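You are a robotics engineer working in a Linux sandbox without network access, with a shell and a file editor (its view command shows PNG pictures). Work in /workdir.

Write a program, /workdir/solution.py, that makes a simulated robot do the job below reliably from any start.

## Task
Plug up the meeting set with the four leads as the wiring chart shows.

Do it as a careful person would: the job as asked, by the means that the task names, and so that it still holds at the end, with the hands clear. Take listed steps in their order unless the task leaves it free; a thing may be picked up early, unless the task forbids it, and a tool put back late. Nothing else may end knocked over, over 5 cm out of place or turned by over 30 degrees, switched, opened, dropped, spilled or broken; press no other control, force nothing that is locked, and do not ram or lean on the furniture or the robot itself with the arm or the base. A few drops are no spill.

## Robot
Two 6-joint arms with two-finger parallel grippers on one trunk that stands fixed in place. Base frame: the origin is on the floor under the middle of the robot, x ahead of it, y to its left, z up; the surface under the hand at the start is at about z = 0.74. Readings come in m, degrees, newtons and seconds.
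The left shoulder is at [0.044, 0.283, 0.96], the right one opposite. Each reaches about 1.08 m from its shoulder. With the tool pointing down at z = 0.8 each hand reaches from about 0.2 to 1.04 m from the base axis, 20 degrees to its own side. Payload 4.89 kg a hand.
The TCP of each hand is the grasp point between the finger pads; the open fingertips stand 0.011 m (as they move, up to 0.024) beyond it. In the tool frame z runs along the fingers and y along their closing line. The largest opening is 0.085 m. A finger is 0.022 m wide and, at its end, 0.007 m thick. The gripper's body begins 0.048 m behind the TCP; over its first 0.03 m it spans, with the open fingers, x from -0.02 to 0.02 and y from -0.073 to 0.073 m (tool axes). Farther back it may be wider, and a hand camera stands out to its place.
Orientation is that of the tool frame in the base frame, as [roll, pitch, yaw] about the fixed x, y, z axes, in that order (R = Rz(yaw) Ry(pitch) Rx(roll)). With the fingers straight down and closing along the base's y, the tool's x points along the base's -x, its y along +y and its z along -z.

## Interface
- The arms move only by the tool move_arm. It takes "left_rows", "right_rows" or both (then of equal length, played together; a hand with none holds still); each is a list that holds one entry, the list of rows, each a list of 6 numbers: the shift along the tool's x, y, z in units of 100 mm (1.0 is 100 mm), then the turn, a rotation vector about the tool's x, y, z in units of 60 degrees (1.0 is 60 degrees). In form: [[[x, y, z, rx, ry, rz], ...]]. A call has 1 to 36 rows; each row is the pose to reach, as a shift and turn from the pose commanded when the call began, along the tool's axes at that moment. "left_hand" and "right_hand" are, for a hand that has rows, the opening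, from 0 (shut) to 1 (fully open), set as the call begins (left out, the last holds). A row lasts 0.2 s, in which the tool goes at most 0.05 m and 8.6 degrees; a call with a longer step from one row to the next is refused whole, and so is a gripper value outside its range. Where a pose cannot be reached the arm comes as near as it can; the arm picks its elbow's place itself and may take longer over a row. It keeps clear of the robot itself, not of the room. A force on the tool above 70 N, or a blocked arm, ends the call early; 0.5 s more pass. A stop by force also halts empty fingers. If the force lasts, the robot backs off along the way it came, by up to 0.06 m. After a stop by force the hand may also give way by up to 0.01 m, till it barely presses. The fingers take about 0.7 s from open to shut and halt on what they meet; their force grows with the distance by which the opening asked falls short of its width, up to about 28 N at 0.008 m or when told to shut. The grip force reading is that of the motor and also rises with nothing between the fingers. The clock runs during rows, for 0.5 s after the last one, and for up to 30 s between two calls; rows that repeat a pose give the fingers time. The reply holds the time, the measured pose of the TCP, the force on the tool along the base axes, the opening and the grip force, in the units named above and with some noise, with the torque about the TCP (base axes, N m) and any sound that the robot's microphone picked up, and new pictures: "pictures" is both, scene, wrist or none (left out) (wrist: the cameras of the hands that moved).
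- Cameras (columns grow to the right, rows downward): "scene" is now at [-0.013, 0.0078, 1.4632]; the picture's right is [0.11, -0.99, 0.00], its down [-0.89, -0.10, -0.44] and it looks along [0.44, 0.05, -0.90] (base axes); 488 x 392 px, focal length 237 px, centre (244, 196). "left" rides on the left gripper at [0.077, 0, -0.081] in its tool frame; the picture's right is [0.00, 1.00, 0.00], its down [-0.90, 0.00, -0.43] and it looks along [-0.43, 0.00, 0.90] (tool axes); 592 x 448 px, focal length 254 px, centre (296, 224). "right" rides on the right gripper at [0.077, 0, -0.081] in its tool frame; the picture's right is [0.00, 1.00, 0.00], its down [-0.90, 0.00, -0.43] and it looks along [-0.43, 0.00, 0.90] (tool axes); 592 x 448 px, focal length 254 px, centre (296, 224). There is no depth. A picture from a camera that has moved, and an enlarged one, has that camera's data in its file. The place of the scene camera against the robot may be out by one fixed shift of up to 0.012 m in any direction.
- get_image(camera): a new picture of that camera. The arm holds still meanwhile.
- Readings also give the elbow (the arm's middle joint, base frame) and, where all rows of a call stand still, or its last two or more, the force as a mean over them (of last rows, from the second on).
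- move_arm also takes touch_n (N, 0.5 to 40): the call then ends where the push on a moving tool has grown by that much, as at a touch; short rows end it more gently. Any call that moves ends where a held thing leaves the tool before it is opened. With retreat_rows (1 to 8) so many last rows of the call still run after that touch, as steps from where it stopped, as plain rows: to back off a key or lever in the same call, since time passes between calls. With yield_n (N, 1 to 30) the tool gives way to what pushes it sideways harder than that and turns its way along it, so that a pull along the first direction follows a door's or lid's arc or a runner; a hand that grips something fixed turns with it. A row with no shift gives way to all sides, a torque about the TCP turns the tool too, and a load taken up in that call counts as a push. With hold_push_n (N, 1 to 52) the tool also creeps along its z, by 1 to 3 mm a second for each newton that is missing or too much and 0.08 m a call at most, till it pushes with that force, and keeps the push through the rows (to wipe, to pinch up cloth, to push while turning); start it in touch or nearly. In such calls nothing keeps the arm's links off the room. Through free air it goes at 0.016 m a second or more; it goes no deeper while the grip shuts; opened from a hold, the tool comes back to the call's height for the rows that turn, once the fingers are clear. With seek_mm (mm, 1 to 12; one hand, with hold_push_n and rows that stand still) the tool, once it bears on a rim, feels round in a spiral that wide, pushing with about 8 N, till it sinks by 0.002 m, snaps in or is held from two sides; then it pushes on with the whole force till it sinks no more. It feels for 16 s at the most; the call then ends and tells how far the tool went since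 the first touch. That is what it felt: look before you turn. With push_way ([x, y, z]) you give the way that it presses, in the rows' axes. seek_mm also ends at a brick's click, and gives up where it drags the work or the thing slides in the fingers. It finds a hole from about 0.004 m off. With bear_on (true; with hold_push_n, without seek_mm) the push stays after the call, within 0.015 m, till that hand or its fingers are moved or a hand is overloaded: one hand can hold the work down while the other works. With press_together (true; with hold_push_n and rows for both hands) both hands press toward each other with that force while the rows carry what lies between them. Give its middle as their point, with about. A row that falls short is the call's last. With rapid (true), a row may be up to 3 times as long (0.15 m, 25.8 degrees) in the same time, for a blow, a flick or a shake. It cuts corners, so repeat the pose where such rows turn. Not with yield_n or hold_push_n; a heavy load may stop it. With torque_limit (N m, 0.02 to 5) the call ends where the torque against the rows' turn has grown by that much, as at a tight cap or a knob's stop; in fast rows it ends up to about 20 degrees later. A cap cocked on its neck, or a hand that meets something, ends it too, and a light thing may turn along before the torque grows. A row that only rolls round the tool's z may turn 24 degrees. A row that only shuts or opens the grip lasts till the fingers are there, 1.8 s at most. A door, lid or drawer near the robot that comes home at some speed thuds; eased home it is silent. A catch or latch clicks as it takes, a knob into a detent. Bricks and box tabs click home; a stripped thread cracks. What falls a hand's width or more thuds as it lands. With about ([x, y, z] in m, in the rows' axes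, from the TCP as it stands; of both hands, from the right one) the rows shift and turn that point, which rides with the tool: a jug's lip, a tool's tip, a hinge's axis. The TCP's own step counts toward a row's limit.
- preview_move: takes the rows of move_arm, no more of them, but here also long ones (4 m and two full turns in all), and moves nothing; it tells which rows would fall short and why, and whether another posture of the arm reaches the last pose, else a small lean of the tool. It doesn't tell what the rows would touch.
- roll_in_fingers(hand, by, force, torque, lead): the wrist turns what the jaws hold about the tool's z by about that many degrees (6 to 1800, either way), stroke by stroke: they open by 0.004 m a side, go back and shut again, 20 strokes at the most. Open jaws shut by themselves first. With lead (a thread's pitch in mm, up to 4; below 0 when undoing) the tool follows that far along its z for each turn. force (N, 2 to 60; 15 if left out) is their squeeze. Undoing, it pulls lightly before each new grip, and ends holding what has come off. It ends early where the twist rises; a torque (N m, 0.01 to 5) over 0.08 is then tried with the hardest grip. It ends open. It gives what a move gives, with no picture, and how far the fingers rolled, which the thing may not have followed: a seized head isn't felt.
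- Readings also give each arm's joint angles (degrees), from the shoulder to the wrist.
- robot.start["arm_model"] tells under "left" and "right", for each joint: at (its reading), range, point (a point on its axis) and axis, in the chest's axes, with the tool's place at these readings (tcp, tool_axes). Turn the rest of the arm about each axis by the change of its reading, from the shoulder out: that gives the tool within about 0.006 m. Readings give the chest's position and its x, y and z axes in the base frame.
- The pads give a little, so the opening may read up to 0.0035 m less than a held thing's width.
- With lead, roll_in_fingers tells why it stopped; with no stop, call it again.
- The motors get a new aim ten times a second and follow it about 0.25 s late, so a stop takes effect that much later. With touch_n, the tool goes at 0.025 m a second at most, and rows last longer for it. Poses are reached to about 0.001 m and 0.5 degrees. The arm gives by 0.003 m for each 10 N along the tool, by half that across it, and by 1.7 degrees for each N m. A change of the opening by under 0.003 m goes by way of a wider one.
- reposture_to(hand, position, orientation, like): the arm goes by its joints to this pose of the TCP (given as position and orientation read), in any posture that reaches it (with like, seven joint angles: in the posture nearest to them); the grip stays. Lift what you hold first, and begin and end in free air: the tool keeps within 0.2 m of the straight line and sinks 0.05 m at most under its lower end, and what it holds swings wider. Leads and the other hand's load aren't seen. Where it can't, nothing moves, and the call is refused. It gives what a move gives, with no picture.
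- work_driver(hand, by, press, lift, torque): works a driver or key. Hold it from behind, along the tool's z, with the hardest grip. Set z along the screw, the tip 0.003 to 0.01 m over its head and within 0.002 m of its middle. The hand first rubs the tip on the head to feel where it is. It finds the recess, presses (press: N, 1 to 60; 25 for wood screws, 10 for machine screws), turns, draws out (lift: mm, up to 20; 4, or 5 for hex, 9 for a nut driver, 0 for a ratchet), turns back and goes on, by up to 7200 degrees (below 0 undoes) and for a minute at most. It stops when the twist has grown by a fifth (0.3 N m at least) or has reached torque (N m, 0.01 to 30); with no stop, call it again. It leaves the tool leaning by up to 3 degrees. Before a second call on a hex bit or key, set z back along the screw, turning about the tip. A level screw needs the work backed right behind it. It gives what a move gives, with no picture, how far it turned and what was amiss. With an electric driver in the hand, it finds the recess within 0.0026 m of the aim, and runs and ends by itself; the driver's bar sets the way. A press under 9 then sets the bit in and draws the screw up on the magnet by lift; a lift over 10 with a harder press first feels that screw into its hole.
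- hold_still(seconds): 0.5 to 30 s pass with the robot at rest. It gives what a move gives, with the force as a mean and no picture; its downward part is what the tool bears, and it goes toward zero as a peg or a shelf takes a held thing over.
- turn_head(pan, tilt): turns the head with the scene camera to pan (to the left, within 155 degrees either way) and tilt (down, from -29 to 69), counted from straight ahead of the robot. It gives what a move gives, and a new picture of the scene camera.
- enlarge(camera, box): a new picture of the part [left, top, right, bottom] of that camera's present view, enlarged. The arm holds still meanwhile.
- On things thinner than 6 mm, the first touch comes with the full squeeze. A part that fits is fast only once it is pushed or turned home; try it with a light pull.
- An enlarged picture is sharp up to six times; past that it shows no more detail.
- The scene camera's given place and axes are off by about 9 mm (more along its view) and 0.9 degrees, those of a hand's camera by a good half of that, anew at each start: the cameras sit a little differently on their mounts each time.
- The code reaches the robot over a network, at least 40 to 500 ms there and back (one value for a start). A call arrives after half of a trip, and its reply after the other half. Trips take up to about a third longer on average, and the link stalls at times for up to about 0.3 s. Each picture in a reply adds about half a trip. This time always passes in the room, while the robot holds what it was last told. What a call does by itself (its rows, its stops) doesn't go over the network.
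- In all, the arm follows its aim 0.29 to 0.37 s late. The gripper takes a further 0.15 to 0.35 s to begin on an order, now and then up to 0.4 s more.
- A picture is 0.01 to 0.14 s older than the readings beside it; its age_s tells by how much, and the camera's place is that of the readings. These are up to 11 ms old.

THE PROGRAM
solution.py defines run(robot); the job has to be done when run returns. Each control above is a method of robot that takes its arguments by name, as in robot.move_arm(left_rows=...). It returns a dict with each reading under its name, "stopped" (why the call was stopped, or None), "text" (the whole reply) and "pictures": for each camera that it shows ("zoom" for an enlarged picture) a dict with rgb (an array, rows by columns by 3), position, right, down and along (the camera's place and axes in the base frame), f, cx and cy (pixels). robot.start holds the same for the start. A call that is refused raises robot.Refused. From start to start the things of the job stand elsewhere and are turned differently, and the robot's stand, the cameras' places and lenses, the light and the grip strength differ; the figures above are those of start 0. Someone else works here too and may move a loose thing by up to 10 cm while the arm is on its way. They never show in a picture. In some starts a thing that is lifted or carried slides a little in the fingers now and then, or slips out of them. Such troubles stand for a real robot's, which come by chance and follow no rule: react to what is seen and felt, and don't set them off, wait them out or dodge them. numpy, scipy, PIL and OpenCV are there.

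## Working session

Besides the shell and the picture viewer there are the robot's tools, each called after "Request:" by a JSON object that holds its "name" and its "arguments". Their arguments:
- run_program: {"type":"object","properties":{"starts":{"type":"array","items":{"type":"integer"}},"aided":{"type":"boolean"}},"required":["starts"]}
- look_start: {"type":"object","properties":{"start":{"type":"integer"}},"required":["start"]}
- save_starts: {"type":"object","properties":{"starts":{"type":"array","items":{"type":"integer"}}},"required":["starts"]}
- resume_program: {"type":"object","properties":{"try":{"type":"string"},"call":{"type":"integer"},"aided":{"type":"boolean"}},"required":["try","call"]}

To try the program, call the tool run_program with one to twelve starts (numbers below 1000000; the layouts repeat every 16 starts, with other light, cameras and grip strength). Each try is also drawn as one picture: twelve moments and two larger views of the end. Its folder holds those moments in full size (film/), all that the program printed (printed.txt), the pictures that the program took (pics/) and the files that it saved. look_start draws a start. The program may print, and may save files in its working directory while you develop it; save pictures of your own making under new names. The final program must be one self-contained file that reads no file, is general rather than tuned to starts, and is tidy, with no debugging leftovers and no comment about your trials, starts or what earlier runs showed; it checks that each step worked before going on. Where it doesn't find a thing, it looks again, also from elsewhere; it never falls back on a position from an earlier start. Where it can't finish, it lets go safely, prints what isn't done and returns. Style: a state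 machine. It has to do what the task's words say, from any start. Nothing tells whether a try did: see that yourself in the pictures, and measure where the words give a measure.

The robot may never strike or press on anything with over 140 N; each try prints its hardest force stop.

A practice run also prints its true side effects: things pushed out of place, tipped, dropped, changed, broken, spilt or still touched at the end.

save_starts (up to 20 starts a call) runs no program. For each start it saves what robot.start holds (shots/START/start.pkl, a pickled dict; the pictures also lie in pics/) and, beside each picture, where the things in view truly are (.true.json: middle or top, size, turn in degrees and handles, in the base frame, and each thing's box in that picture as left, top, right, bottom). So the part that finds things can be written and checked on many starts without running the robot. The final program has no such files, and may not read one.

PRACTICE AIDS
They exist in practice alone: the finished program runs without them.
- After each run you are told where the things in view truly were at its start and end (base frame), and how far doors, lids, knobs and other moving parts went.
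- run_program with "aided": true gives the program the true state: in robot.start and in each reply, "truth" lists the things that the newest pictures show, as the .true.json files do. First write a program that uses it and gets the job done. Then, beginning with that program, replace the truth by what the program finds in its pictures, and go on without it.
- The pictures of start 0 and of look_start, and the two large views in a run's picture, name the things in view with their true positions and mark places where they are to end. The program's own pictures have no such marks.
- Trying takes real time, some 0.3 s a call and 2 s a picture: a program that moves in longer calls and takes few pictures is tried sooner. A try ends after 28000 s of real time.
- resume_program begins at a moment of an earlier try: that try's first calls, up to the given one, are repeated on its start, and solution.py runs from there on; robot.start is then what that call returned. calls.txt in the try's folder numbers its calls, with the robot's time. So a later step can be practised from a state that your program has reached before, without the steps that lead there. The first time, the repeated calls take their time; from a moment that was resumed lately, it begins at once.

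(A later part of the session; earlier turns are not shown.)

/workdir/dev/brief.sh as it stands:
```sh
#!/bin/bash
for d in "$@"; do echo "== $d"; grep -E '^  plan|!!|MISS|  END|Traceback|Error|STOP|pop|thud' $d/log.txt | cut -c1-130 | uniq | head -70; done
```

Request:
{"name": "run_program", "arguments": {"starts": [0,1,2,3,4,5,6,7], "aided": true}}

```text
start 0: the program ran to its end; ended at 600 s after 264 calls; force stops 0; side effects: none; picture: runs/015_start0/film.png
truly, at the start (base frame, m): blue lead middle [0.317, 0.065, 0.743]; blue plug middle [0.415, 0.101, 0.746], turned -85.0 degrees; blue plug middle [0.423, 0.011, 0.746], turned -85.0 degrees; yellow lead middle [0.237, 0.23, 0.743]; yellow plug middle [0.335, 0.28, 0.745], turned -87.0 degrees; yellow plug middle [0.34, 0.19, 0.745], turned -87.0 degrees; red lead middle [0.275, -0.165, 0.743]; red plug middle [0.385, -0.177, 0.745], turned -120.0 degrees; red plug middle [0.34, -0.255, 0.745], turned -120.0 degrees; green lead middle [0.236, -0.083, 0.745]; green plug middle [0.302, 0.006, 0.746], turned -60.0 degrees; green plug middle [0.347, -0.072, 0.746], turned -61.0 degrees; wiring chart middle [0.683, 0.0, 0.873], turned -103.0 degrees; grey travel mouse middle [0.51, -0.395, 0.751], turned -82.0 degrees
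truly, at the end (base frame, m): blue lead middle [0.347, 0.206, 0.757]; blue plug middle [0.436, 0.3, 0.772], turned -89.0 degrees; blue plug middle [0.436, 0.097, 0.772], turned -90.0 degrees; yellow lead middle [0.338, 0.122, 0.757]; yellow plug middle [0.434, 0.195, 0.772], turned -90.0 degrees; yellow plug middle [0.434, 0.049, 0.772], turned -90.0 degrees; red lead middle [0.343, -0.089, 0.76]; red plug middle [0.434, 0.001, 0.772], turned -89.0 degrees; red plug middle [0.434, -0.13, 0.772], turned -90.0 degrees; green lead middle [0.346, -0.132, 0.759]; green plug middle [0.434, -0.047, 0.772], turned -90.0 degrees; green plug middle [0.434, -0.242, 0.772], turned -92.0 degrees; blue mailer right front ear middle [0.253, -0.721, 0.741], turned to -0.0 degrees (shut 90.0, open 0.0); blue mailer right outer wall middle [0.343, -0.73, 0.741], turned to -0.0 degrees (shut 90.0, open 0.0); blue mailer front wall middle [0.252, -0.6, 0.741], turned to 0.0 degrees (shut 90.0, open 0.0); blue mailer right wall top middle [0.343, -0.765, 0.741], turned to 0.0 degrees (shut 90.0, open 0.0)
truly, parts that move: blue mailer front wall turns from 90 (shut) to 0 (open) degrees: 0 at the start, 0 to 0 on the way, 0 at the end; blue mailer right back ear turns from 90 (shut) to 0 (open) degrees: 0 at the start, 0 to 0 on the way, 0 at the end; blue mailer back wall turns from 90 (shut) to 0 (open) degrees: -0 at the start, -0 to -0 on the way, -0 at the end; blue mailer right front ear turns from 90 (shut) to 0 (open) degrees: -0 at the start, -0 to -0 on the way, -0 at the end; blue mailer right outer wall turns from 90 (shut) to 0 (open) degrees: -0 at the start, -0 to -0 on the way, -0 at the end; blue mailer left inner wall turns from 90 (shut) to 0 (open) degrees: 0 at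 the start, 0 to 0 on the way, 0 at the end; blue mailer left wall top turns from 90 (shut) to 0 (open) degrees: 0 at the start, 0 to 0 on the way, 0 at the end; blue mailer left outer wall turns from 90 (shut) to 0 (open) degrees: -0 at the start, -0 to -0 on the way, -0 at the end
All eight plugs are home.

start 1: the program ran to its end; ended at 397 s after 197 calls; force stops 0; side effects: none; picture: runs/015_start1/film.png
truly, at the start (base frame, m): blue lead middle [0.352, -0.047, 0.743]; blue plug middle [0.46, -0.019, 0.746], turned -99.0 degrees; blue plug middle [0.446, -0.108, 0.746], turned -99.0 degrees; yellow lead middle [0.319, 0.107, 0.743]; yellow plug middle [0.411, 0.167, 0.745], turned -81.0 degrees; yellow plug middle [0.426, 0.078, 0.745], turned -81.0 degrees; red lead middle [0.367, -0.311, 0.743]; red plug middle [0.467, -0.263, 0.745], turned -88.0 degrees; red plug middle [0.47, -0.353, 0.745], turned -88.0 degrees; green lead middle [0.27, -0.073, 0.744]; green plug middle [0.377, -0.044, 0.746], turned -99.0 degrees; green plug middle [0.363, -0.134, 0.746], turned -99.0 degrees; blue mailer left inner wall middle [0.393, -0.551, 0.741], turned to 0.0 degrees (shut 90.0, open 0.0); grey travel mouse middle [0.56, -0.545, 0.751], turned -82.0 degrees; blue mailer left wall top middle [0.393, -0.585, 0.741], turned to 0.0 degrees (shut 90.0, open 0.0); blue mailer left back ear middle [0.482, -0.629, 0.741], turned to 0.0 degrees (shut 90.0, open 0.0)
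truly, at the end (base frame, m): blue lead middle [0.399, 0.034, 0.759]; blue plug middle [0.486, 0.15, 0.772], turned -89.0 degrees; blue plug middle [0.486, -0.053, 0.772], turned -90.0 degrees; yellow lead middle [0.393, -0.008, 0.759]; yellow plug middle [0.484, 0.046, 0.772], turned -90.0 degrees; yellow plug middle [0.484, -0.1, 0.772], turned -91.0 degrees; red lead middle [0.394, -0.238, 0.76]; red plug middle [0.485, -0.149, 0.772], turned -90.0 degrees; red plug middle [0.485, -0.28, 0.772], turned -90.0 degrees; green lead middle [0.396, -0.282, 0.761]; green plug middle [0.484, -0.197, 0.772], turned -90.0 degrees; green plug middle [0.485, -0.393, 0.772], turned -91.0 degrees; blue mailer front wall middle [0.303, -0.75, 0.741], turned to 0.0 degrees (shut 90.0, open 0.0); blue mailer left front ear middle [0.304, -0.629, 0.741], turned to -0.0 degrees (shut 90.0, open 0.0); blue mailer middle [0.393, -0.75, 0.741], turned -90.0 degrees; blue mailer left outer wall middle [0.393, -0.62, 0.741], turned to -0.0 degrees (shut 90.0, open 0.0)
truly, parts that move: blue mailer left inner wall turns from 90 (shut) to 0 (open) degrees: 0 at the start, 0 to 0 on the way, 0 at the end; blue mailer left wall top turns from 90 (shut) to 0 (open) degrees: 0 at the start, 0 to 0 on the way, 0 at the end; blue mailer left back ear turns from 90 (shut) to 0 (open) degrees: 0 at the start, 0 to 0 on the way, 0 at the end; blue mailer left front ear turns from 90 (shut) to 0 (open) degrees: -0 at the start, -0 to -0 on the way, -0 at the end; blue mailer front wall turns from 90 (shut) to 0 (open) degrees: 0 at the start, 0 to 0 on the way, 0 at the end; blue mailer left outer wall turns from 90 (shut) to 0 (open) degrees: -0 at the start, -0 to -0 on the way, -0 at the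 end; blue mailer left lid wing turns from 90 (shut) to 0 (open) degrees: 0 at the start, 0 to 0 on the way, 0 at the end
All eight plugs are home.

start 2: the program ran to its end; ended at 378 s after 196 calls; force stops 0; side effects: none; picture: runs/015_start2/film.png
truly, at the start (base frame, m): blue lead middle [0.466, -0.027, 0.743]; blue plug middle [0.568, 0.014, 0.746], turned -89.0 degrees; blue plug middle [0.57, -0.076, 0.746], turned -89.0 degrees; yellow lead middle [0.462, 0.179, 0.743]; yellow plug middle [0.571, 0.194, 0.745], turned -106.0 degrees; yellow plug middle [0.546, 0.107, 0.745], turned -106.0 degrees; red lead middle [0.383, -0.287, 0.743]; red plug middle [0.48, -0.233, 0.745], turned -84.0 degrees; red plug middle [0.488, -0.322, 0.745], turned -84.0 degrees; green lead middle [0.391, -0.17, 0.743]; green plug middle [0.468, -0.09, 0.746], turned -68.0 degrees; green plug middle [0.502, -0.174, 0.746], turned -68.0 degrees; grey travel mouse middle [0.66, -0.495, 0.751], turned -82.0 degrees; blue mailer left inner wall middle [0.493, -0.501, 0.741], turned to 0.0 degrees (shut 90.0, open 0.0); blue mailer left wall top middle [0.493, -0.535, 0.741], turned to 0.0 degrees (shut 90.0, open 0.0); blue mailer left back ear middle [0.582, -0.579, 0.741], turned to 0.0 degrees (shut 90.0, open 0.0)
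truly, at the end (base frame, m): blue lead middle [0.496, 0.091, 0.758]; blue plug middle [0.586, 0.2, 0.772], turned -90.0 degrees; blue plug middle [0.586, -0.003, 0.772], turned -90.0 degrees; yellow lead middle [0.496, 0.046, 0.76]; yellow plug middle [0.584, -0.051, 0.772], turned -91.0 degrees; red lead middle [0.487, -0.172, 0.757]; red plug middle [0.584, -0.099, 0.772], turned -90.0 degrees; red plug middle [0.584, -0.23, 0.772], turned -90.0 degrees; green lead middle [0.494, -0.24, 0.759]; green plug middle [0.584, -0.147, 0.773], turned -90.0 degrees; green plug middle [0.584, -0.343, 0.772], turned -90.0 degrees; blue mailer front wall middle [0.402, -0.7, 0.741], turned to 0.0 degrees (shut 90.0, open 0.0); blue mailer left front ear middle [0.403, -0.579, 0.741], turned to -0.0 degrees (shut 90.0, open 0.0); blue mailer right front ear middle [0.403, -0.821, 0.741], turned to -0.0 degrees (shut 90.0, open 0.0); blue mailer middle [0.493, -0.7, 0.741], turned -90.0 degrees; blue mailer left outer wall middle [0.493, -0.57, 0.741], turned to -0.0 degrees (shut 90.0, open 0.0)
truly, parts that move: blue mailer left inner wall turns from 90 (shut) to 0 (open) degrees: 0 at the start, 0 to 0 on the way, 0 at the end; blue mailer left wall top turns from 90 (shut) to 0 (open) degrees: 0 at the start, 0 to 0 on the way, 0 at the end; blue mailer left back ear turns from 90 (shut) to 0 (open) degrees: 0 at the start, 0 to 0 on the way, 0 at the end; blue mailer front wall turns from 90 (shut) to 0 (open) degrees: 0 at the start, 0 to 0 on the way, 0 at the end; blue mailer left front ear turns from 90 (shut) to 0 (open) degrees: -0 at the start, -0 to -0 on the way, -0 at the end; blue mailer right front ear turns from 90 (shut) to 0 (open) degrees: -0 at the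 start, -0 to -0 on the way, -0 at the end; blue mailer left outer wall turns from 90 (shut) to 0 (open) degrees: -0 at the start, -0 to -0 on the way, -0 at the end; blue mailer left lid wing turns from 90 (shut) to 0 (open) degrees: 0 at the start, 0 to 0 on the way, 0 at the end
All eight plugs are home.

start 3: the program ran to its end; ended at 362 s after 203 calls; force stops 0; side effects: none; picture: runs/015_start3/film.png
truly, at the start (base frame, m): blue lead middle [0.462, 0.025, 0.743]; blue plug middle [0.554, 0.089, 0.746], turned -79.0 degrees; blue plug middle [0.572, 0.001, 0.746], turned -79.0 degrees; yellow lead middle [0.45, 0.201, 0.743]; yellow plug middle [0.555, 0.235, 0.745], turned -96.0 degrees; yellow plug middle [0.546, 0.145, 0.745], turned -96.0 degrees; red lead middle [0.454, -0.262, 0.743]; red plug middle [0.564, -0.253, 0.745], turned -109.0 degrees; red plug middle [0.535, -0.338, 0.745], turned -109.0 degrees; green lead middle [0.46, -0.119, 0.743]; green plug middle [0.561, -0.074, 0.746], turned -90.0 degrees; green plug middle [0.562, -0.164, 0.746], turned -90.0 degrees; grey travel mouse middle [0.71, -0.445, 0.751], turned -82.0 degrees; blue mailer left inner wall middle [0.543, -0.451, 0.741], turned to 0.0 degrees (shut 90.0, open 0.0); blue mailer left wall top middle [0.543, -0.485, 0.741], turned to 0.0 degrees (shut 90.0, open 0.0); blue mailer left back ear middle [0.632, -0.529, 0.741], turned to 0.0 degrees (shut 90.0, open 0.0)
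truly, at the end (base frame, m): blue lead middle [0.554, 0.121, 0.763]; blue plug middle [0.635, 0.248, 0.772], turned -84.0 degrees; blue plug middle [0.636, 0.046, 0.772], turned -88.0 degrees; yellow lead middle [0.539, 0.085, 0.759]; yellow plug middle [0.634, 0.145, 0.772], turned -90.0 degrees; yellow plug middle [0.634, -0.001, 0.772], turned -90.0 degrees; red lead middle [0.545, -0.141, 0.761]; red plug middle [0.634, -0.049, 0.772], turned -90.0 degrees; red plug middle [0.634, -0.18, 0.772], turned -90.0 degrees; green lead middle [0.545, -0.185, 0.759]; green plug middle [0.634, -0.097, 0.772], turned -90.0 degrees; green plug middle [0.634, -0.293, 0.772], turned -91.0 degrees; blue mailer front wall middle [0.452, -0.65, 0.741], turned to 0.0 degrees (shut 90.0, open 0.0); blue mailer right front ear middle [0.453, -0.771, 0.741], turned to -0.0 degrees (shut 90.0, open 0.0); blue mailer left front ear middle [0.453, -0.529, 0.741], turned to -0.0 degrees (shut 90.0, open 0.0); blue mailer middle [0.543, -0.65, 0.741], turned -90.0 degrees
truly, parts that move: blue mailer left inner wall turns from 90 (shut) to 0 (open) degrees: 0 at the start, 0 to 0 on the way, 0 at the end; blue mailer left wall top turns from 90 (shut) to 0 (open) degrees: 0 at the start, 0 to 0 on the way, 0 at the end; blue mailer left back ear turns from 90 (shut) to 0 (open) degrees: 0 at the start, 0 to 0 on the way, 0 at the end; blue mailer front wall turns from 90 (shut) to 0 (open) degrees: 0 at the start, 0 to 0 on the way, 0 at the end; blue mailer left front ear turns from 90 (shut) to 0 (open) degrees: -0 at the start, -0 to -0 on the way, -0 at the end; blue mailer right outer wall turns from 90 (shut) to 0 (open) degrees: -0 at the start, -0 to -0 on the way, -0 at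 the end; blue mailer left outer wall turns from 90 (shut) to 0 (open) degrees: -0 at the start, -0 to -0 on the way, -0 at the end; blue mailer right front ear turns from 90 (shut) to 0 (open) degrees: -0 at the start, -0 to -0 on the way, -0 at the end
All eight plugs are home.

start 4: the program ran to its end; ended at 355 s after 193 calls; force stops 0; side effects: none; picture: runs/015_start4/film.png
truly, at the start (base frame, m): blue lead middle [0.415, 0.112, 0.743]; blue plug middle [0.524, 0.145, 0.746], turned -97.0 degrees; blue plug middle [0.51, 0.056, 0.746], turned -94.0 degrees; yellow lead middle [0.358, 0.124, 0.744]; yellow plug middle [0.442, 0.193, 0.745], turned -78.0 degrees; yellow plug middle [0.47, 0.105, 0.746], turned -75.0 degrees; red lead middle [0.364, -0.091, 0.743]; red plug middle [0.467, -0.048, 0.745], turned -92.0 degrees; red plug middle [0.464, -0.138, 0.745], turned -91.0 degrees; green lead middle [0.348, -0.034, 0.744]; green plug middle [0.454, -0.002, 0.746], turned -97.0 degrees; green plug middle [0.442, -0.092, 0.746], turned -97.0 degrees; wiring chart middle [0.786, 0.067, 0.873], turned -85.0 degrees; grey travel mouse middle [0.61, -0.395, 0.751], turned -82.0 degrees; blue mailer left inner wall middle [0.443, -0.401, 0.741], turned to 0.0 degrees (shut 90.0, open 0.0); blue mailer left wall top middle [0.443, -0.435, 0.741], turned to 0.0 degrees (shut 90.0, open 0.0)
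truly, at the end (base frame, m): blue lead middle [0.445, 0.198, 0.76]; blue plug middle [0.537, 0.3, 0.772], turned -90.0 degrees; blue plug middle [0.537, 0.097, 0.772], turned -90.0 degrees; yellow lead middle [0.438, 0.122, 0.757]; yellow plug middle [0.534, 0.195, 0.772], turned -90.0 degrees; yellow plug middle [0.534, 0.049, 0.772], turned -90.0 degrees; red lead middle [0.437, -0.064, 0.757]; red plug middle [0.534, 0.001, 0.772], turned -90.0 degrees; red plug middle [0.534, -0.13, 0.772], turned -90.0 degrees; green lead middle [0.444, -0.145, 0.757]; green plug middle [0.534, -0.047, 0.772], turned -90.0 degrees; green plug middle [0.534, -0.243, 0.772], turned -90.0 degrees; blue mailer right front ear middle [0.353, -0.721, 0.741], turned to -0.0 degrees (shut 90.0, open 0.0); blue mailer front wall middle [0.352, -0.6, 0.741], turned to 0.0 degrees (shut 90.0, open 0.0); blue mailer right outer wall middle [0.443, -0.73, 0.741], turned to -0.0 degrees (shut 90.0, open 0.0); blue mailer right wall top middle [0.443, -0.765, 0.741], turned to 0.0 degrees (shut 90.0, open 0.0)
truly, parts that move: blue mailer left inner wall turns from 90 (shut) to 0 (open) degrees: 0 at the start, 0 to 0 on the way, 0 at the end; blue mailer left wall top turns from 90 (shut) to 0 (open) degrees: 0 at the start, 0 to 0 on the way, 0 at the end; blue mailer front wall turns from 90 (shut) to 0 (open) degrees: 0 at the start, 0 to 0 on the way, 0 at the end; blue mailer right outer wall turns from 90 (shut) to 0 (open) degrees: -0 at the start, -0 to -0 on the way, -0 at the end; blue mailer right inner wall turns from 90 (shut) to 0 (open) degrees: 0 at the start, 0 to 0 on the way, 0 at the end; blue mailer left front ear turns from 90 (shut) to 0 (open) degrees: -0 at the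 start, -0 to -0 on the way, -0 at the end; blue mailer back wall turns from 90 (shut) to 0 (open) degrees: -0 at the start, -0 to -0 on the way, -0 at the end; blue mailer left outer wall turns from 90 (shut) to 0 (open) degrees: -0 at the start, -0 to -0 on the way, -0 at the end
All eight plugs are home.

start 5: the program ran to its end; ended at 497 s after 252 calls; force stops 0; side effects: none; picture: runs/015_start5/film.png
truly, at the start (base frame, m): blue lead middle [0.449, 0.208, 0.743]; blue plug middle [0.559, 0.228, 0.746], turned -103.0 degrees; blue plug middle [0.539, 0.141, 0.746], turned -103.0 degrees; yellow lead middle [0.407, 0.288, 0.744]; yellow plug middle [0.517, 0.293, 0.745], turned -111.0 degrees; yellow plug middle [0.484, 0.209, 0.746], turned -111.0 degrees; red lead middle [0.419, -0.281, 0.743]; red plug middle [0.495, -0.201, 0.745], turned -67.0 degrees; red plug middle [0.53, -0.284, 0.745], turned -67.0 degrees; green lead middle [0.466, -0.001, 0.743]; green plug middle [0.575, 0.017, 0.746], turned -105.0 degrees; green plug middle [0.552, -0.07, 0.746], turned -105.0 degrees; grey travel mouse middle [0.66, -0.395, 0.751], turned -82.0 degrees; wiring chart middle [0.871, -0.071, 0.873], turned -82.0 degrees; blue mailer left inner wall middle [0.493, -0.401, 0.741], turned to 0.0 degrees (shut 90.0, open 0.0); blue mailer left wall top middle [0.493, -0.435, 0.741], turned to 0.0 degrees (shut 90.0, open 0.0)
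truly, at the end (base frame, m): blue lead middle [0.495, 0.199, 0.76]; blue plug middle [0.586, 0.3, 0.772], turned -90.0 degrees; blue plug middle [0.586, 0.098, 0.772], turned -91.0 degrees; yellow lead middle [0.488, 0.122, 0.757]; yellow plug middle [0.584, 0.049, 0.772], turned -91.0 degrees; red lead middle [0.495, -0.094, 0.758]; red plug middle [0.584, -0.131, 0.772], turned -87.0 degrees; green lead middle [0.495, -0.134, 0.76]; green plug middle [0.584, -0.047, 0.773], turned -90.0 degrees; green plug middle [0.584, -0.242, 0.772], turned -91.0 degrees; blue mailer right front ear middle [0.403, -0.721, 0.741], turned to -0.0 degrees (shut 90.0, open 0.0); blue mailer front wall middle [0.402, -0.6, 0.741], turned to 0.0 degrees (shut 90.0, open 0.0); blue mailer right outer wall middle [0.493, -0.73, 0.741], turned to -0.0 degrees (shut 90.0, open 0.0); blue mailer right wall top middle [0.493, -0.765, 0.741], turned to 0.0 degrees (shut 90.0, open 0.0); blue mailer middle [0.493, -0.6, 0.741], turned -90.0 degrees; blue mailer right inner wall middle [0.493, -0.799, 0.741], turned to 0.0 degrees (shut 90.0, open 0.0)
truly, parts that move: blue mailer left inner wall turns from 90 (shut) to 0 (open) degrees: 0 at the start, 0 to 0 on the way, 0 at the end; blue mailer left wall top turns from 90 (shut) to 0 (open) degrees: 0 at the start, 0 to 0 on the way, 0 at the end; blue mailer right front ear turns from 90 (shut) to 0 (open) degrees: -0 at the start, -0 to -0 on the way, -0 at the end; blue mailer front wall turns from 90 (shut) to 0 (open) degrees: 0 at the start, 0 to 0 on the way, 0 at the end; blue mailer right outer wall turns from 90 (shut) to 0 (open) degrees: -0 at the start, -0 to -0 on the way, -0 at the end; blue mailer right wall top turns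 from 90 (shut) to 0 (open) degrees: 0 at the start, 0 to 0 on the way, 0 at the end; blue mailer left front ear turns from 90 (shut) to 0 (open) degrees: -0 at the start, -0 to -0 on the way, -0 at the end; blue mailer left outer wall turns from 90 (shut) to 0 (open) degrees: -0 at the start, -0 to -0 on the way, -0 at the end
All eight plugs are home.

start 6: the program ran to its end; ended at 467 s after 234 calls; force stops 0; side effects: none; picture: runs/015_start6/film.png
truly, at the start (base frame, m): blue lead middle [0.351, 0.03, 0.743]; blue plug middle [0.42, 0.118, 0.746], turned -62.0 degrees; blue plug middle [0.463, 0.039, 0.746], turned -63.0 degrees; yellow lead middle [0.366, 0.301, 0.742]; yellow plug middle [0.473, 0.275, 0.745], turned -128.0 degrees; yellow plug middle [0.419, 0.203, 0.745], turned -127.0 degrees; red lead middle [0.409, -0.221, 0.743]; red plug middle [0.519, -0.204, 0.745], turned -105.0 degrees; red plug middle [0.496, -0.291, 0.745], turned -105.0 degrees; green lead middle [0.366, -0.082, 0.743]; green plug middle [0.473, -0.078, 0.746], turned -111.0 degrees; green plug middle [0.449, -0.151, 0.746], turned -108.0 degrees; grey travel mouse middle [0.61, -0.445, 0.751], turned -82.0 degrees; wiring chart middle [0.831, 0.009, 0.873], turned -97.0 degrees; blue mailer left inner wall middle [0.443, -0.451, 0.741], turned to 0.0 degrees (shut 90.0, open 0.0); blue mailer left wall top middle [0.443, -0.485, 0.741], turned to 0.0 degrees (shut 90.0, open 0.0)
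truly, at the end (base frame, m): blue lead middle [0.446, 0.148, 0.756]; blue plug middle [0.536, 0.25, 0.772], turned -90.0 degrees; blue plug middle [0.536, 0.047, 0.772], turned -90.0 degrees; yellow lead middle [0.438, 0.072, 0.756]; yellow plug middle [0.534, 0.145, 0.771], turned -90.0 degrees; yellow plug middle [0.534, -0.001, 0.772], turned -90.0 degrees; red lead middle [0.437, -0.114, 0.757]; red plug middle [0.534, -0.049, 0.772], turned -90.0 degrees; red plug middle [0.534, -0.18, 0.772], turned -90.0 degrees; green lead middle [0.444, -0.193, 0.76]; green plug middle [0.534, -0.097, 0.772], turned -90.0 degrees; green plug middle [0.534, -0.293, 0.772], turned -90.0 degrees; blue mailer front wall middle [0.352, -0.65, 0.741], turned to 0.0 degrees (shut 90.0, open 0.0); blue mailer right front ear middle [0.353, -0.771, 0.741], turned to -0.0 degrees (shut 90.0, open 0.0); blue mailer middle [0.443, -0.65, 0.741], turned -90.0 degrees; blue mailer left front ear middle [0.353, -0.529, 0.741], turned to -0.0 degrees (shut 90.0, open 0.0)
truly, parts that move: blue mailer left inner wall turns from 90 (shut) to 0 (open) degrees: 0 at the start, 0 to 0 on the way, 0 at the end; blue mailer left wall top turns from 90 (shut) to 0 (open) degrees: 0 at the start, 0 to 0 on the way, 0 at the end; blue mailer front wall turns from 90 (shut) to 0 (open) degrees: 0 at the start, 0 to 0 on the way, 0 at the end; blue mailer left front ear turns from 90 (shut) to 0 (open) degrees: -0 at the start, -0 to -0 on the way, -0 at the end; blue mailer right outer wall turns from 90 (shut) to 0 (open) degrees: -0 at the start, -0 to -0 on the way, -0 at the end; blue mailer left outer wall turns from 90 (shut) to 0 (open) degrees: -0 at the start, -0 to -0 on the way, -0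 at the end; blue mailer back wall turns from 90 (shut) to 0 (open) degrees: -0 at the start, -0 to -0 on the way, -0 at the end; blue mailer left back ear turns from 90 (shut) to 0 (open) degrees: 0 at the start, 0 to 0 on the way, 0 at the end
All eight plugs are home.

start 7: the program ran to its end; ended at 465 s after 245 calls; force stops 0; side effects: none; picture: runs/015_start7/film.png
truly, at the start (base frame, m): blue lead middle [0.464, 0.006, 0.743]; blue plug middle [0.563, 0.06, 0.746], turned -85.0 degrees; blue plug middle [0.57, -0.03, 0.746], turned -85.0 degrees; yellow lead middle [0.427, 0.232, 0.743]; yellow plug middle [0.528, 0.275, 0.745], turned -90.0 degrees; yellow plug middle [0.528, 0.185, 0.745], turned -90.0 degrees; red lead middle [0.43, -0.319, 0.743]; red plug middle [0.52, -0.254, 0.745], turned -78.0 degrees; red plug middle [0.538, -0.342, 0.745], turned -78.0 degrees; green lead middle [0.448, -0.129, 0.743]; green plug middle [0.547, -0.078, 0.746], turned -87.0 degrees; green plug middle [0.552, -0.168, 0.746], turned -87.0 degrees; grey travel mouse middle [0.66, -0.445, 0.751], turned -82.0 degrees; blue mailer left inner wall middle [0.493, -0.451, 0.741], turned to 0.0 degrees (shut 90.0, open 0.0); blue mailer left wall top middle [0.493, -0.485, 0.741], turned to 0.0 degrees (shut 90.0, open 0.0); blue mailer left back ear middle [0.582, -0.529, 0.741], turned to 0.0 degrees (shut 90.0, open 0.0)
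truly, at the end (base frame, m): blue lead middle [0.495, 0.144, 0.759]; blue plug middle [0.586, 0.25, 0.772], turned -90.0 degrees; blue plug middle [0.586, 0.047, 0.773], turned -90.0 degrees; yellow lead middle [0.488, 0.073, 0.756]; yellow plug middle [0.584, 0.145, 0.772], turned -90.0 degrees; yellow plug middle [0.584, -0.001, 0.772], turned -90.0 degrees; red lead middle [0.487, -0.117, 0.758]; red plug middle [0.585, -0.049, 0.772], turned -90.0 degrees; red plug middle [0.584, -0.18, 0.772], turned -90.0 degrees; green lead middle [0.494, -0.194, 0.756]; green plug middle [0.584, -0.097, 0.772], turned -89.0 degrees; green plug middle [0.584, -0.293, 0.77], turned -91.0 degrees; blue mailer front wall middle [0.402, -0.65, 0.741], turned to 0.0 degrees (shut 90.0, open 0.0); blue mailer right front ear middle [0.403, -0.771, 0.741], turned to -0.0 degrees (shut 90.0, open 0.0); blue mailer left front ear middle [0.403, -0.529, 0.741], turned to -0.0 degrees (shut 90.0, open 0.0); blue mailer middle [0.493, -0.65, 0.741], turned -90.0 degrees
truly, parts that move: blue mailer left inner wall turns from 90 (shut) to 0 (open) degrees: 0 at the start, 0 to 0 on the way, 0 at the end; blue mailer left wall top turns from 90 (shut) to 0 (open) degrees: 0 at the start, 0 to 0 on the way, 0 at the end; blue mailer left back ear turns from 90 (shut) to 0 (open) degrees: 0 at the start, 0 to 0 on the way, 0 at the end; blue mailer front wall turns from 90 (shut) to 0 (open) degrees: 0 at the start, 0 to 0 on the way, 0 at the end; blue mailer right front ear turns from 90 (shut) to 0 (open) degrees: -0 at the start, -0 to -0 on the way, -0 at the end; blue mailer left front ear turns from 90 (shut) to 0 (open) degrees: -0 at the start, -0 to -0 on the way, -0 at the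 end; blue mailer left outer wall turns from 90 (shut) to 0 (open) degrees: -0 at the start, -0 to -0 on the way, -0 at the end
All eight plugs are home.
```

```bash
cd /workdir && dev/brief.sh runs/015_start*; grep -h "HOME" runs/015_start*/log.txt | awk '{print $5}' | sort | uniq -c; grep -h "cpu" runs/015_start*/log.txt | sort | uniq -c | sort -k3 -n | tail -5
```

```text
== runs/015_start0
  plan #23 SEAT 0 blue [-34.   78.  -25.5] [7.5 0.  0. ] right 15.0 yaw 8
  MISS 0
  !!  push the plug does not go home
  plan #66 SEAT 3 yellow [-110.   166.   -26.5] [0. 0. 0.] left 15.0 yaw 0
    #75 t185.9 l n16 [-97.7 119.5  53.5] [179.8, 14.8, -177.8] F[-0.1  0.2 -0.4] w0.0 g23  | STOP stopped in row 9 (left hand): th
  !!  carry stopped in row 9 (left hand): the held thing left the tool; the commanded pose is now the measured one
  plan #80 SEAT 7 green [-102.  -94.  -26.] [30.  0.  0.] right 15.0 yaw 30
  plan #100 SEAT 5 green [-143.  -51.  -26.] [67.5  0.   0. ] right 15.0 yaw 68
  plan #120 SEAT 4 red [ -62.  -201.   -26.5] [-30.   0.   0.] right 15.0 yaw -30
  plan #138 SEAT 6 red [ -88.  -294.   -26.5] [-60.   0.   0.] right 15.0 yaw -60
  plan #157 SEAT 2 blue [-71.   88.  -25.5] [0. 0. 0.] left 15.0 yaw 0
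  plan #175 SEAT 3 yellow [-103.   167.   -26.5] [0. 0. 0.] right 15.0 yaw 0
  plan #193 SEAT 0 blue [-84.  201.  -25.5] [45.  0.  0.] right 15.0 yaw 45
  plan #227 FREE 1 yellow [-103.   244.   -26.5] [67.5  0.   0. ] left 0.0 yaw 63
  plan #238 SEAT 1 yellow [-103.   222.   -26.5] [52.5  0.   0. ] left 15.0 yaw 53
  END [0, 1, 2, 3, 4, 5, 6, 7] rounds 11 troubles 2 calls 264 t 599
== runs/015_start1
  plan #23 SET_ASIDE 1 yellow [-88.  291.  -26.5] [7.5 0.  0. ] left 15.0 yaw 8
  plan #40 SEAT 0 blue [-37.  105.  -25.5] [-7.5  0.   0. ] left 15.0 yaw -8
  plan #59 SEAT 2 blue [-60.   36.  -25.5] [-45.   0.   0.] right 15.0 yaw -45
  plan #77 SEAT 7 green [-135.   -9.  -26.] [-15.   0.   0.] right 15.0 yaw -15
  plan #95 SEAT 5 green [-49. -60. -26.] [37.5  0.   0. ] right 15.0 yaw 38
  plan #115 SEAT 3 yellow [-73.  204.  -26.5] [0. 0. 0.] right 15.0 yaw 0
  plan #134 SEAT 1 yellow [-104.   301.   -26.5] [67.5  0.   0. ] left 15.0 yaw 68
  plan #152 SEAT 4 red [ -31.  -137.   -26.5] [0. 0. 0.] right 15.0 yaw 0
  plan #172 SEAT 6 red [ -23.  -227.   -26.5] [-15.   0.   0.] right 15.0 yaw -15
  END [0, 1, 2, 3, 4, 5, 6, 7] rounds 9 troubles 0 calls 197 t 396
== runs/015_start2
  plan #23 SET_ASIDE 1 yellow [-25.  263.  -26.5] [-15.   0.   0.] left 15.0 yaw -15
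  plan #40 SEAT 0 blue [-29.   89.  -25.5] [0. 0. 0.] left 15.0 yaw 0
  plan #58 SEAT 2 blue [-60.   69.  -25.5] [-45.   0.   0.] right 15.0 yaw -45
  plan #77 SEAT 3 yellow [-71.  187.  -26.5] [0. 0. 0.] left 15.0 yaw -0
  plan #96 SEAT 1 yellow [-91.  307.  -26.5] [67.5  0.   0. ] left 15.0 yaw 67
  plan #116 SEAT 4 red [-115.  -152.   -26.5] [7.5 0.  0. ] right 15.0 yaw 8
  plan #134 SEAT 6 red [ -99.  -228.   -26.5] [-52.5   0.    0. ] right 15.0 yaw -53
  plan #153 SEAT 7 green [-92. -93. -26.] [22.5  0.   0. ] right 15.0 yaw 22
  plan #171 SEAT 5 green [-60. -77. -26.] [30.  0.  0.] right 15.0 yaw 30
  END [0, 1, 2, 3, 4, 5, 6, 7] rounds 9 troubles 0 calls 196 t 378
== runs/015_start3
  plan #23 SET_ASIDE 1 yellow [-92.  258.  -26.5] [-7.5  0.   0. ] left 15.0 yaw -8
  plan #40 SEAT 0 blue [-92.  116.  -25.5] [15.  0.  0.] left 15.0 yaw 15
  plan #59 SEAT 2 blue [-78.   58.  -25.5] [-52.5   0.    0. ] left 15.0 yaw -52
  plan #78 SEAT 3 yellow [-101.   172.   -26.5] [-15.   0.   0.] left 15.0 yaw -15
  plan #98 SEAT 1 yellow [-116.   280.   -26.5] [67.5  0.   0. ] left 15.0 yaw 68
  plan #116 SEAT 7 green [ -83. -136.  -26.] [0. 0. 0.] right 15.0 yaw -0
  plan #136 SEAT 5 green [-80. -61. -26.] [45.  0.  0.] right 15.0 yaw 45
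  plan #156 SEAT 4 red [ -80.  -222.   -26.5] [-15.   0.   0.] right 15.0 yaw -15
  plan #177 SEAT 6 red [ -95.  -304.   -26.5] [-67.5   0.    0. ] right 15.0 yaw -67
  END [0, 1, 2, 3, 4, 5, 6, 7] rounds 9 troubles 0 calls 203 t 362
== runs/015_start4
  plan #23 SEAT 0 blue [-27.  123.  -25.5] [-7.5  0.   0. ] left 15.0 yaw -8
  plan #41 SET_ASIDE 3 yellow [-80.  102.  -26.5] [15.  0.  0.] left 15.0 yaw 15
  plan #58 SEAT 2 blue [-50.   48.  -25.5] [-52.5   0.    0. ] left 15.0 yaw -53
  plan #77 SEAT 3 yellow [-131.    42.   -26.5] [0. 0. 0.] left 15.0 yaw 0
  plan #95 SEAT 1 yellow [-107.   171.   -26.5] [37.5  0.   0. ] left 15.0 yaw 38
  plan #113 SEAT 4 red [-84.  -73.  -26.5] [0. 0. 0.] right 15.0 yaw 0
  plan #131 SEAT 6 red [ -83.  -164.   -26.5] [-15.   0.   0.] right 15.0 yaw -15
  plan #150 SEAT 7 green [ -86. -122.  -26.] [0. 0. 0.] right 15.0 yaw 0
  plan #168 SEAT 5 green [-96. -64. -26.] [52.5  0.   0. ] right 15.0 yaw 52
  END [0, 1, 2, 3, 4, 5, 6, 7] rounds 9 troubles 0 calls 193 t 355
== runs/015_start5
  plan #23 SET_ASIDE 5 green [-23. -10. -26.] [-15.   0.   0.] left 15.0 yaw -15
  plan #40 SEAT 4 red [-106.  -225.   -26.5] [22.5  0.   0. ] right 15.0 yaw 22
  plan #58 SEAT 6 red [ -87.  -248.   -26.5] [-52.5   0.    0. ] right 15.0 yaw -52
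  plan #76 SEAT 3 yellow [-116.   183.   -26.5] [-22.5   0.    0. ] left 15.0 yaw -22
  plan #95 SEAT 2 blue [-27.  111.  -25.5] [22.5  0.   0. ] left 15.0 yaw 22
  plan #114 SEAT 0 blue [-36.  199.  -25.5] [15.  0.  0.] left 15.0 yaw 15
  plan #133 SEAT 7 green [-110.  -89.  -26.] [15.  0.  0.] right 15.0 yaw 15
  plan #165 SEAT 5 green [-144.   15.  -26.] [67.5  0.   0. ] right 15.0 yaw 68
  !!  inspect another lead is in the fingers' way
  plan #183 FREE 1 yellow [-110.   233.   -26.5] [60.  0.  0.] left 0.0 yaw 49
  plan #206 SEAT 1 yellow [-108.   221.   -26.5] [52.5  0.   0. ] left 15.0 yaw 53
  plan #227 SEAT 5 green [-141.   20.  -26.] [75.  0.  0.] left 15.0 yaw 75
  END [0, 1, 2, 3, 4, 5, 6, 7] rounds 11 troubles 1 calls 252 t 497
== runs/015_start6
  plan #23 SEAT 3 yellow [-133.   228.   -26.5] [-37.5   0.    0. ] left 15.0 yaw -38
  plan #42 SEAT 1 yellow [-93.  245.  -26.5] [60.  0.  0.] left 15.0 yaw 60
  plan #62 SET_ASIDE 5 green [-77. -53. -26.] [-22.5   0.    0. ] right 15.0 yaw -22
  plan #79 SEAT 4 red [ -29.  -179.   -26.5] [-15.   0.   0.] right 15.0 yaw -15
  plan #97 SEAT 6 red [ -64.  -236.   -26.5] [-45.   0.   0.] right 15.0 yaw -45
  plan #116 SEAT 7 green [ -97. -123.  -26.] [-37.5   0.    0. ] right 15.0 yaw -38
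  plan #135 SEAT 5 green [ -39. -103.  -26.] [15.  0.  0.] right 15.0 yaw 15
  plan #153 SEAT 2 blue [-88.   65.  -25.5] [30.  0.  0.] left 15.0 yaw 30
  plan #184 SEAT 0 blue [-114.   171.   -25.5] [37.5  0.   0. ] left 15.0 yaw 37
  !!  inspect the plug lies on its side
  plan #205 SEAT 0 blue [-115.   170.   -25.5] [37.5  0.   0. ] right 15.0 yaw 37
  END [0, 1, 2, 3, 4, 5, 6, 7] rounds 10 troubles 1 calls 234 t 467
== runs/015_start7
  plan #23 SET_ASIDE 2 blue [-29.   -5.  -25.5] [0. 0. 0.] right 15.0 yaw 0
  plan #40 SEAT 3 yellow [-74.  212.  -26.5] [0. 0. 0.] left 15.0 yaw 0
  plan #59 SEAT 1 yellow [-82.  252.  -26.5] [52.5  0.   0. ] left 15.0 yaw 52
  plan #77 SEAT 0 blue [-71.   84.  -25.5] [-22.5   0.    0. ] left 15.0 yaw -22
  plan #95 SEAT 7 green [ -47. -144.  -26.] [0. 0. 0.] right 15.0 yaw 0
  plan #113 SEAT 5 green [-63. -82. -26.] [37.5  0.   0. ] right 15.0 yaw 38
  plan #131 SEAT 4 red [ -79.  -230.   -26.5] [7.5 0.  0. ] right 15.0 yaw 8
  plan #150 SEAT 2 blue [-97.   21.  -25.5] [-45.   0.   0.] left 15.0 yaw -45
  !!  inspect another lead is in the fingers' way
  plan #168 FREE 6 red [ -53.  -278.   -26.5] [-60.   0.   0.] right 0.0 yaw -52
  plan #179 SEAT 6 red [ -81.  -207.   -26.5] [-30.   0.   0.] right 15.0 yaw -30
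  plan #209 FREE 2 blue [-97.   20.  -25.5] [-67.5   0.    0. ] left 0.0 yaw -54
  plan #220 SEAT 2 blue [-105.    81.   -25.5] [-37.5   0.    0. ] left 15.0 yaw -38
  END [0, 1, 2, 3, 4, 5, 6, 7] rounds 12 troubles 1 calls 245 t 465
     64 0
      1   cpu 4.0
      2   cpu 4.1
      2   cpu 4.2
      1   cpu 4.3
```

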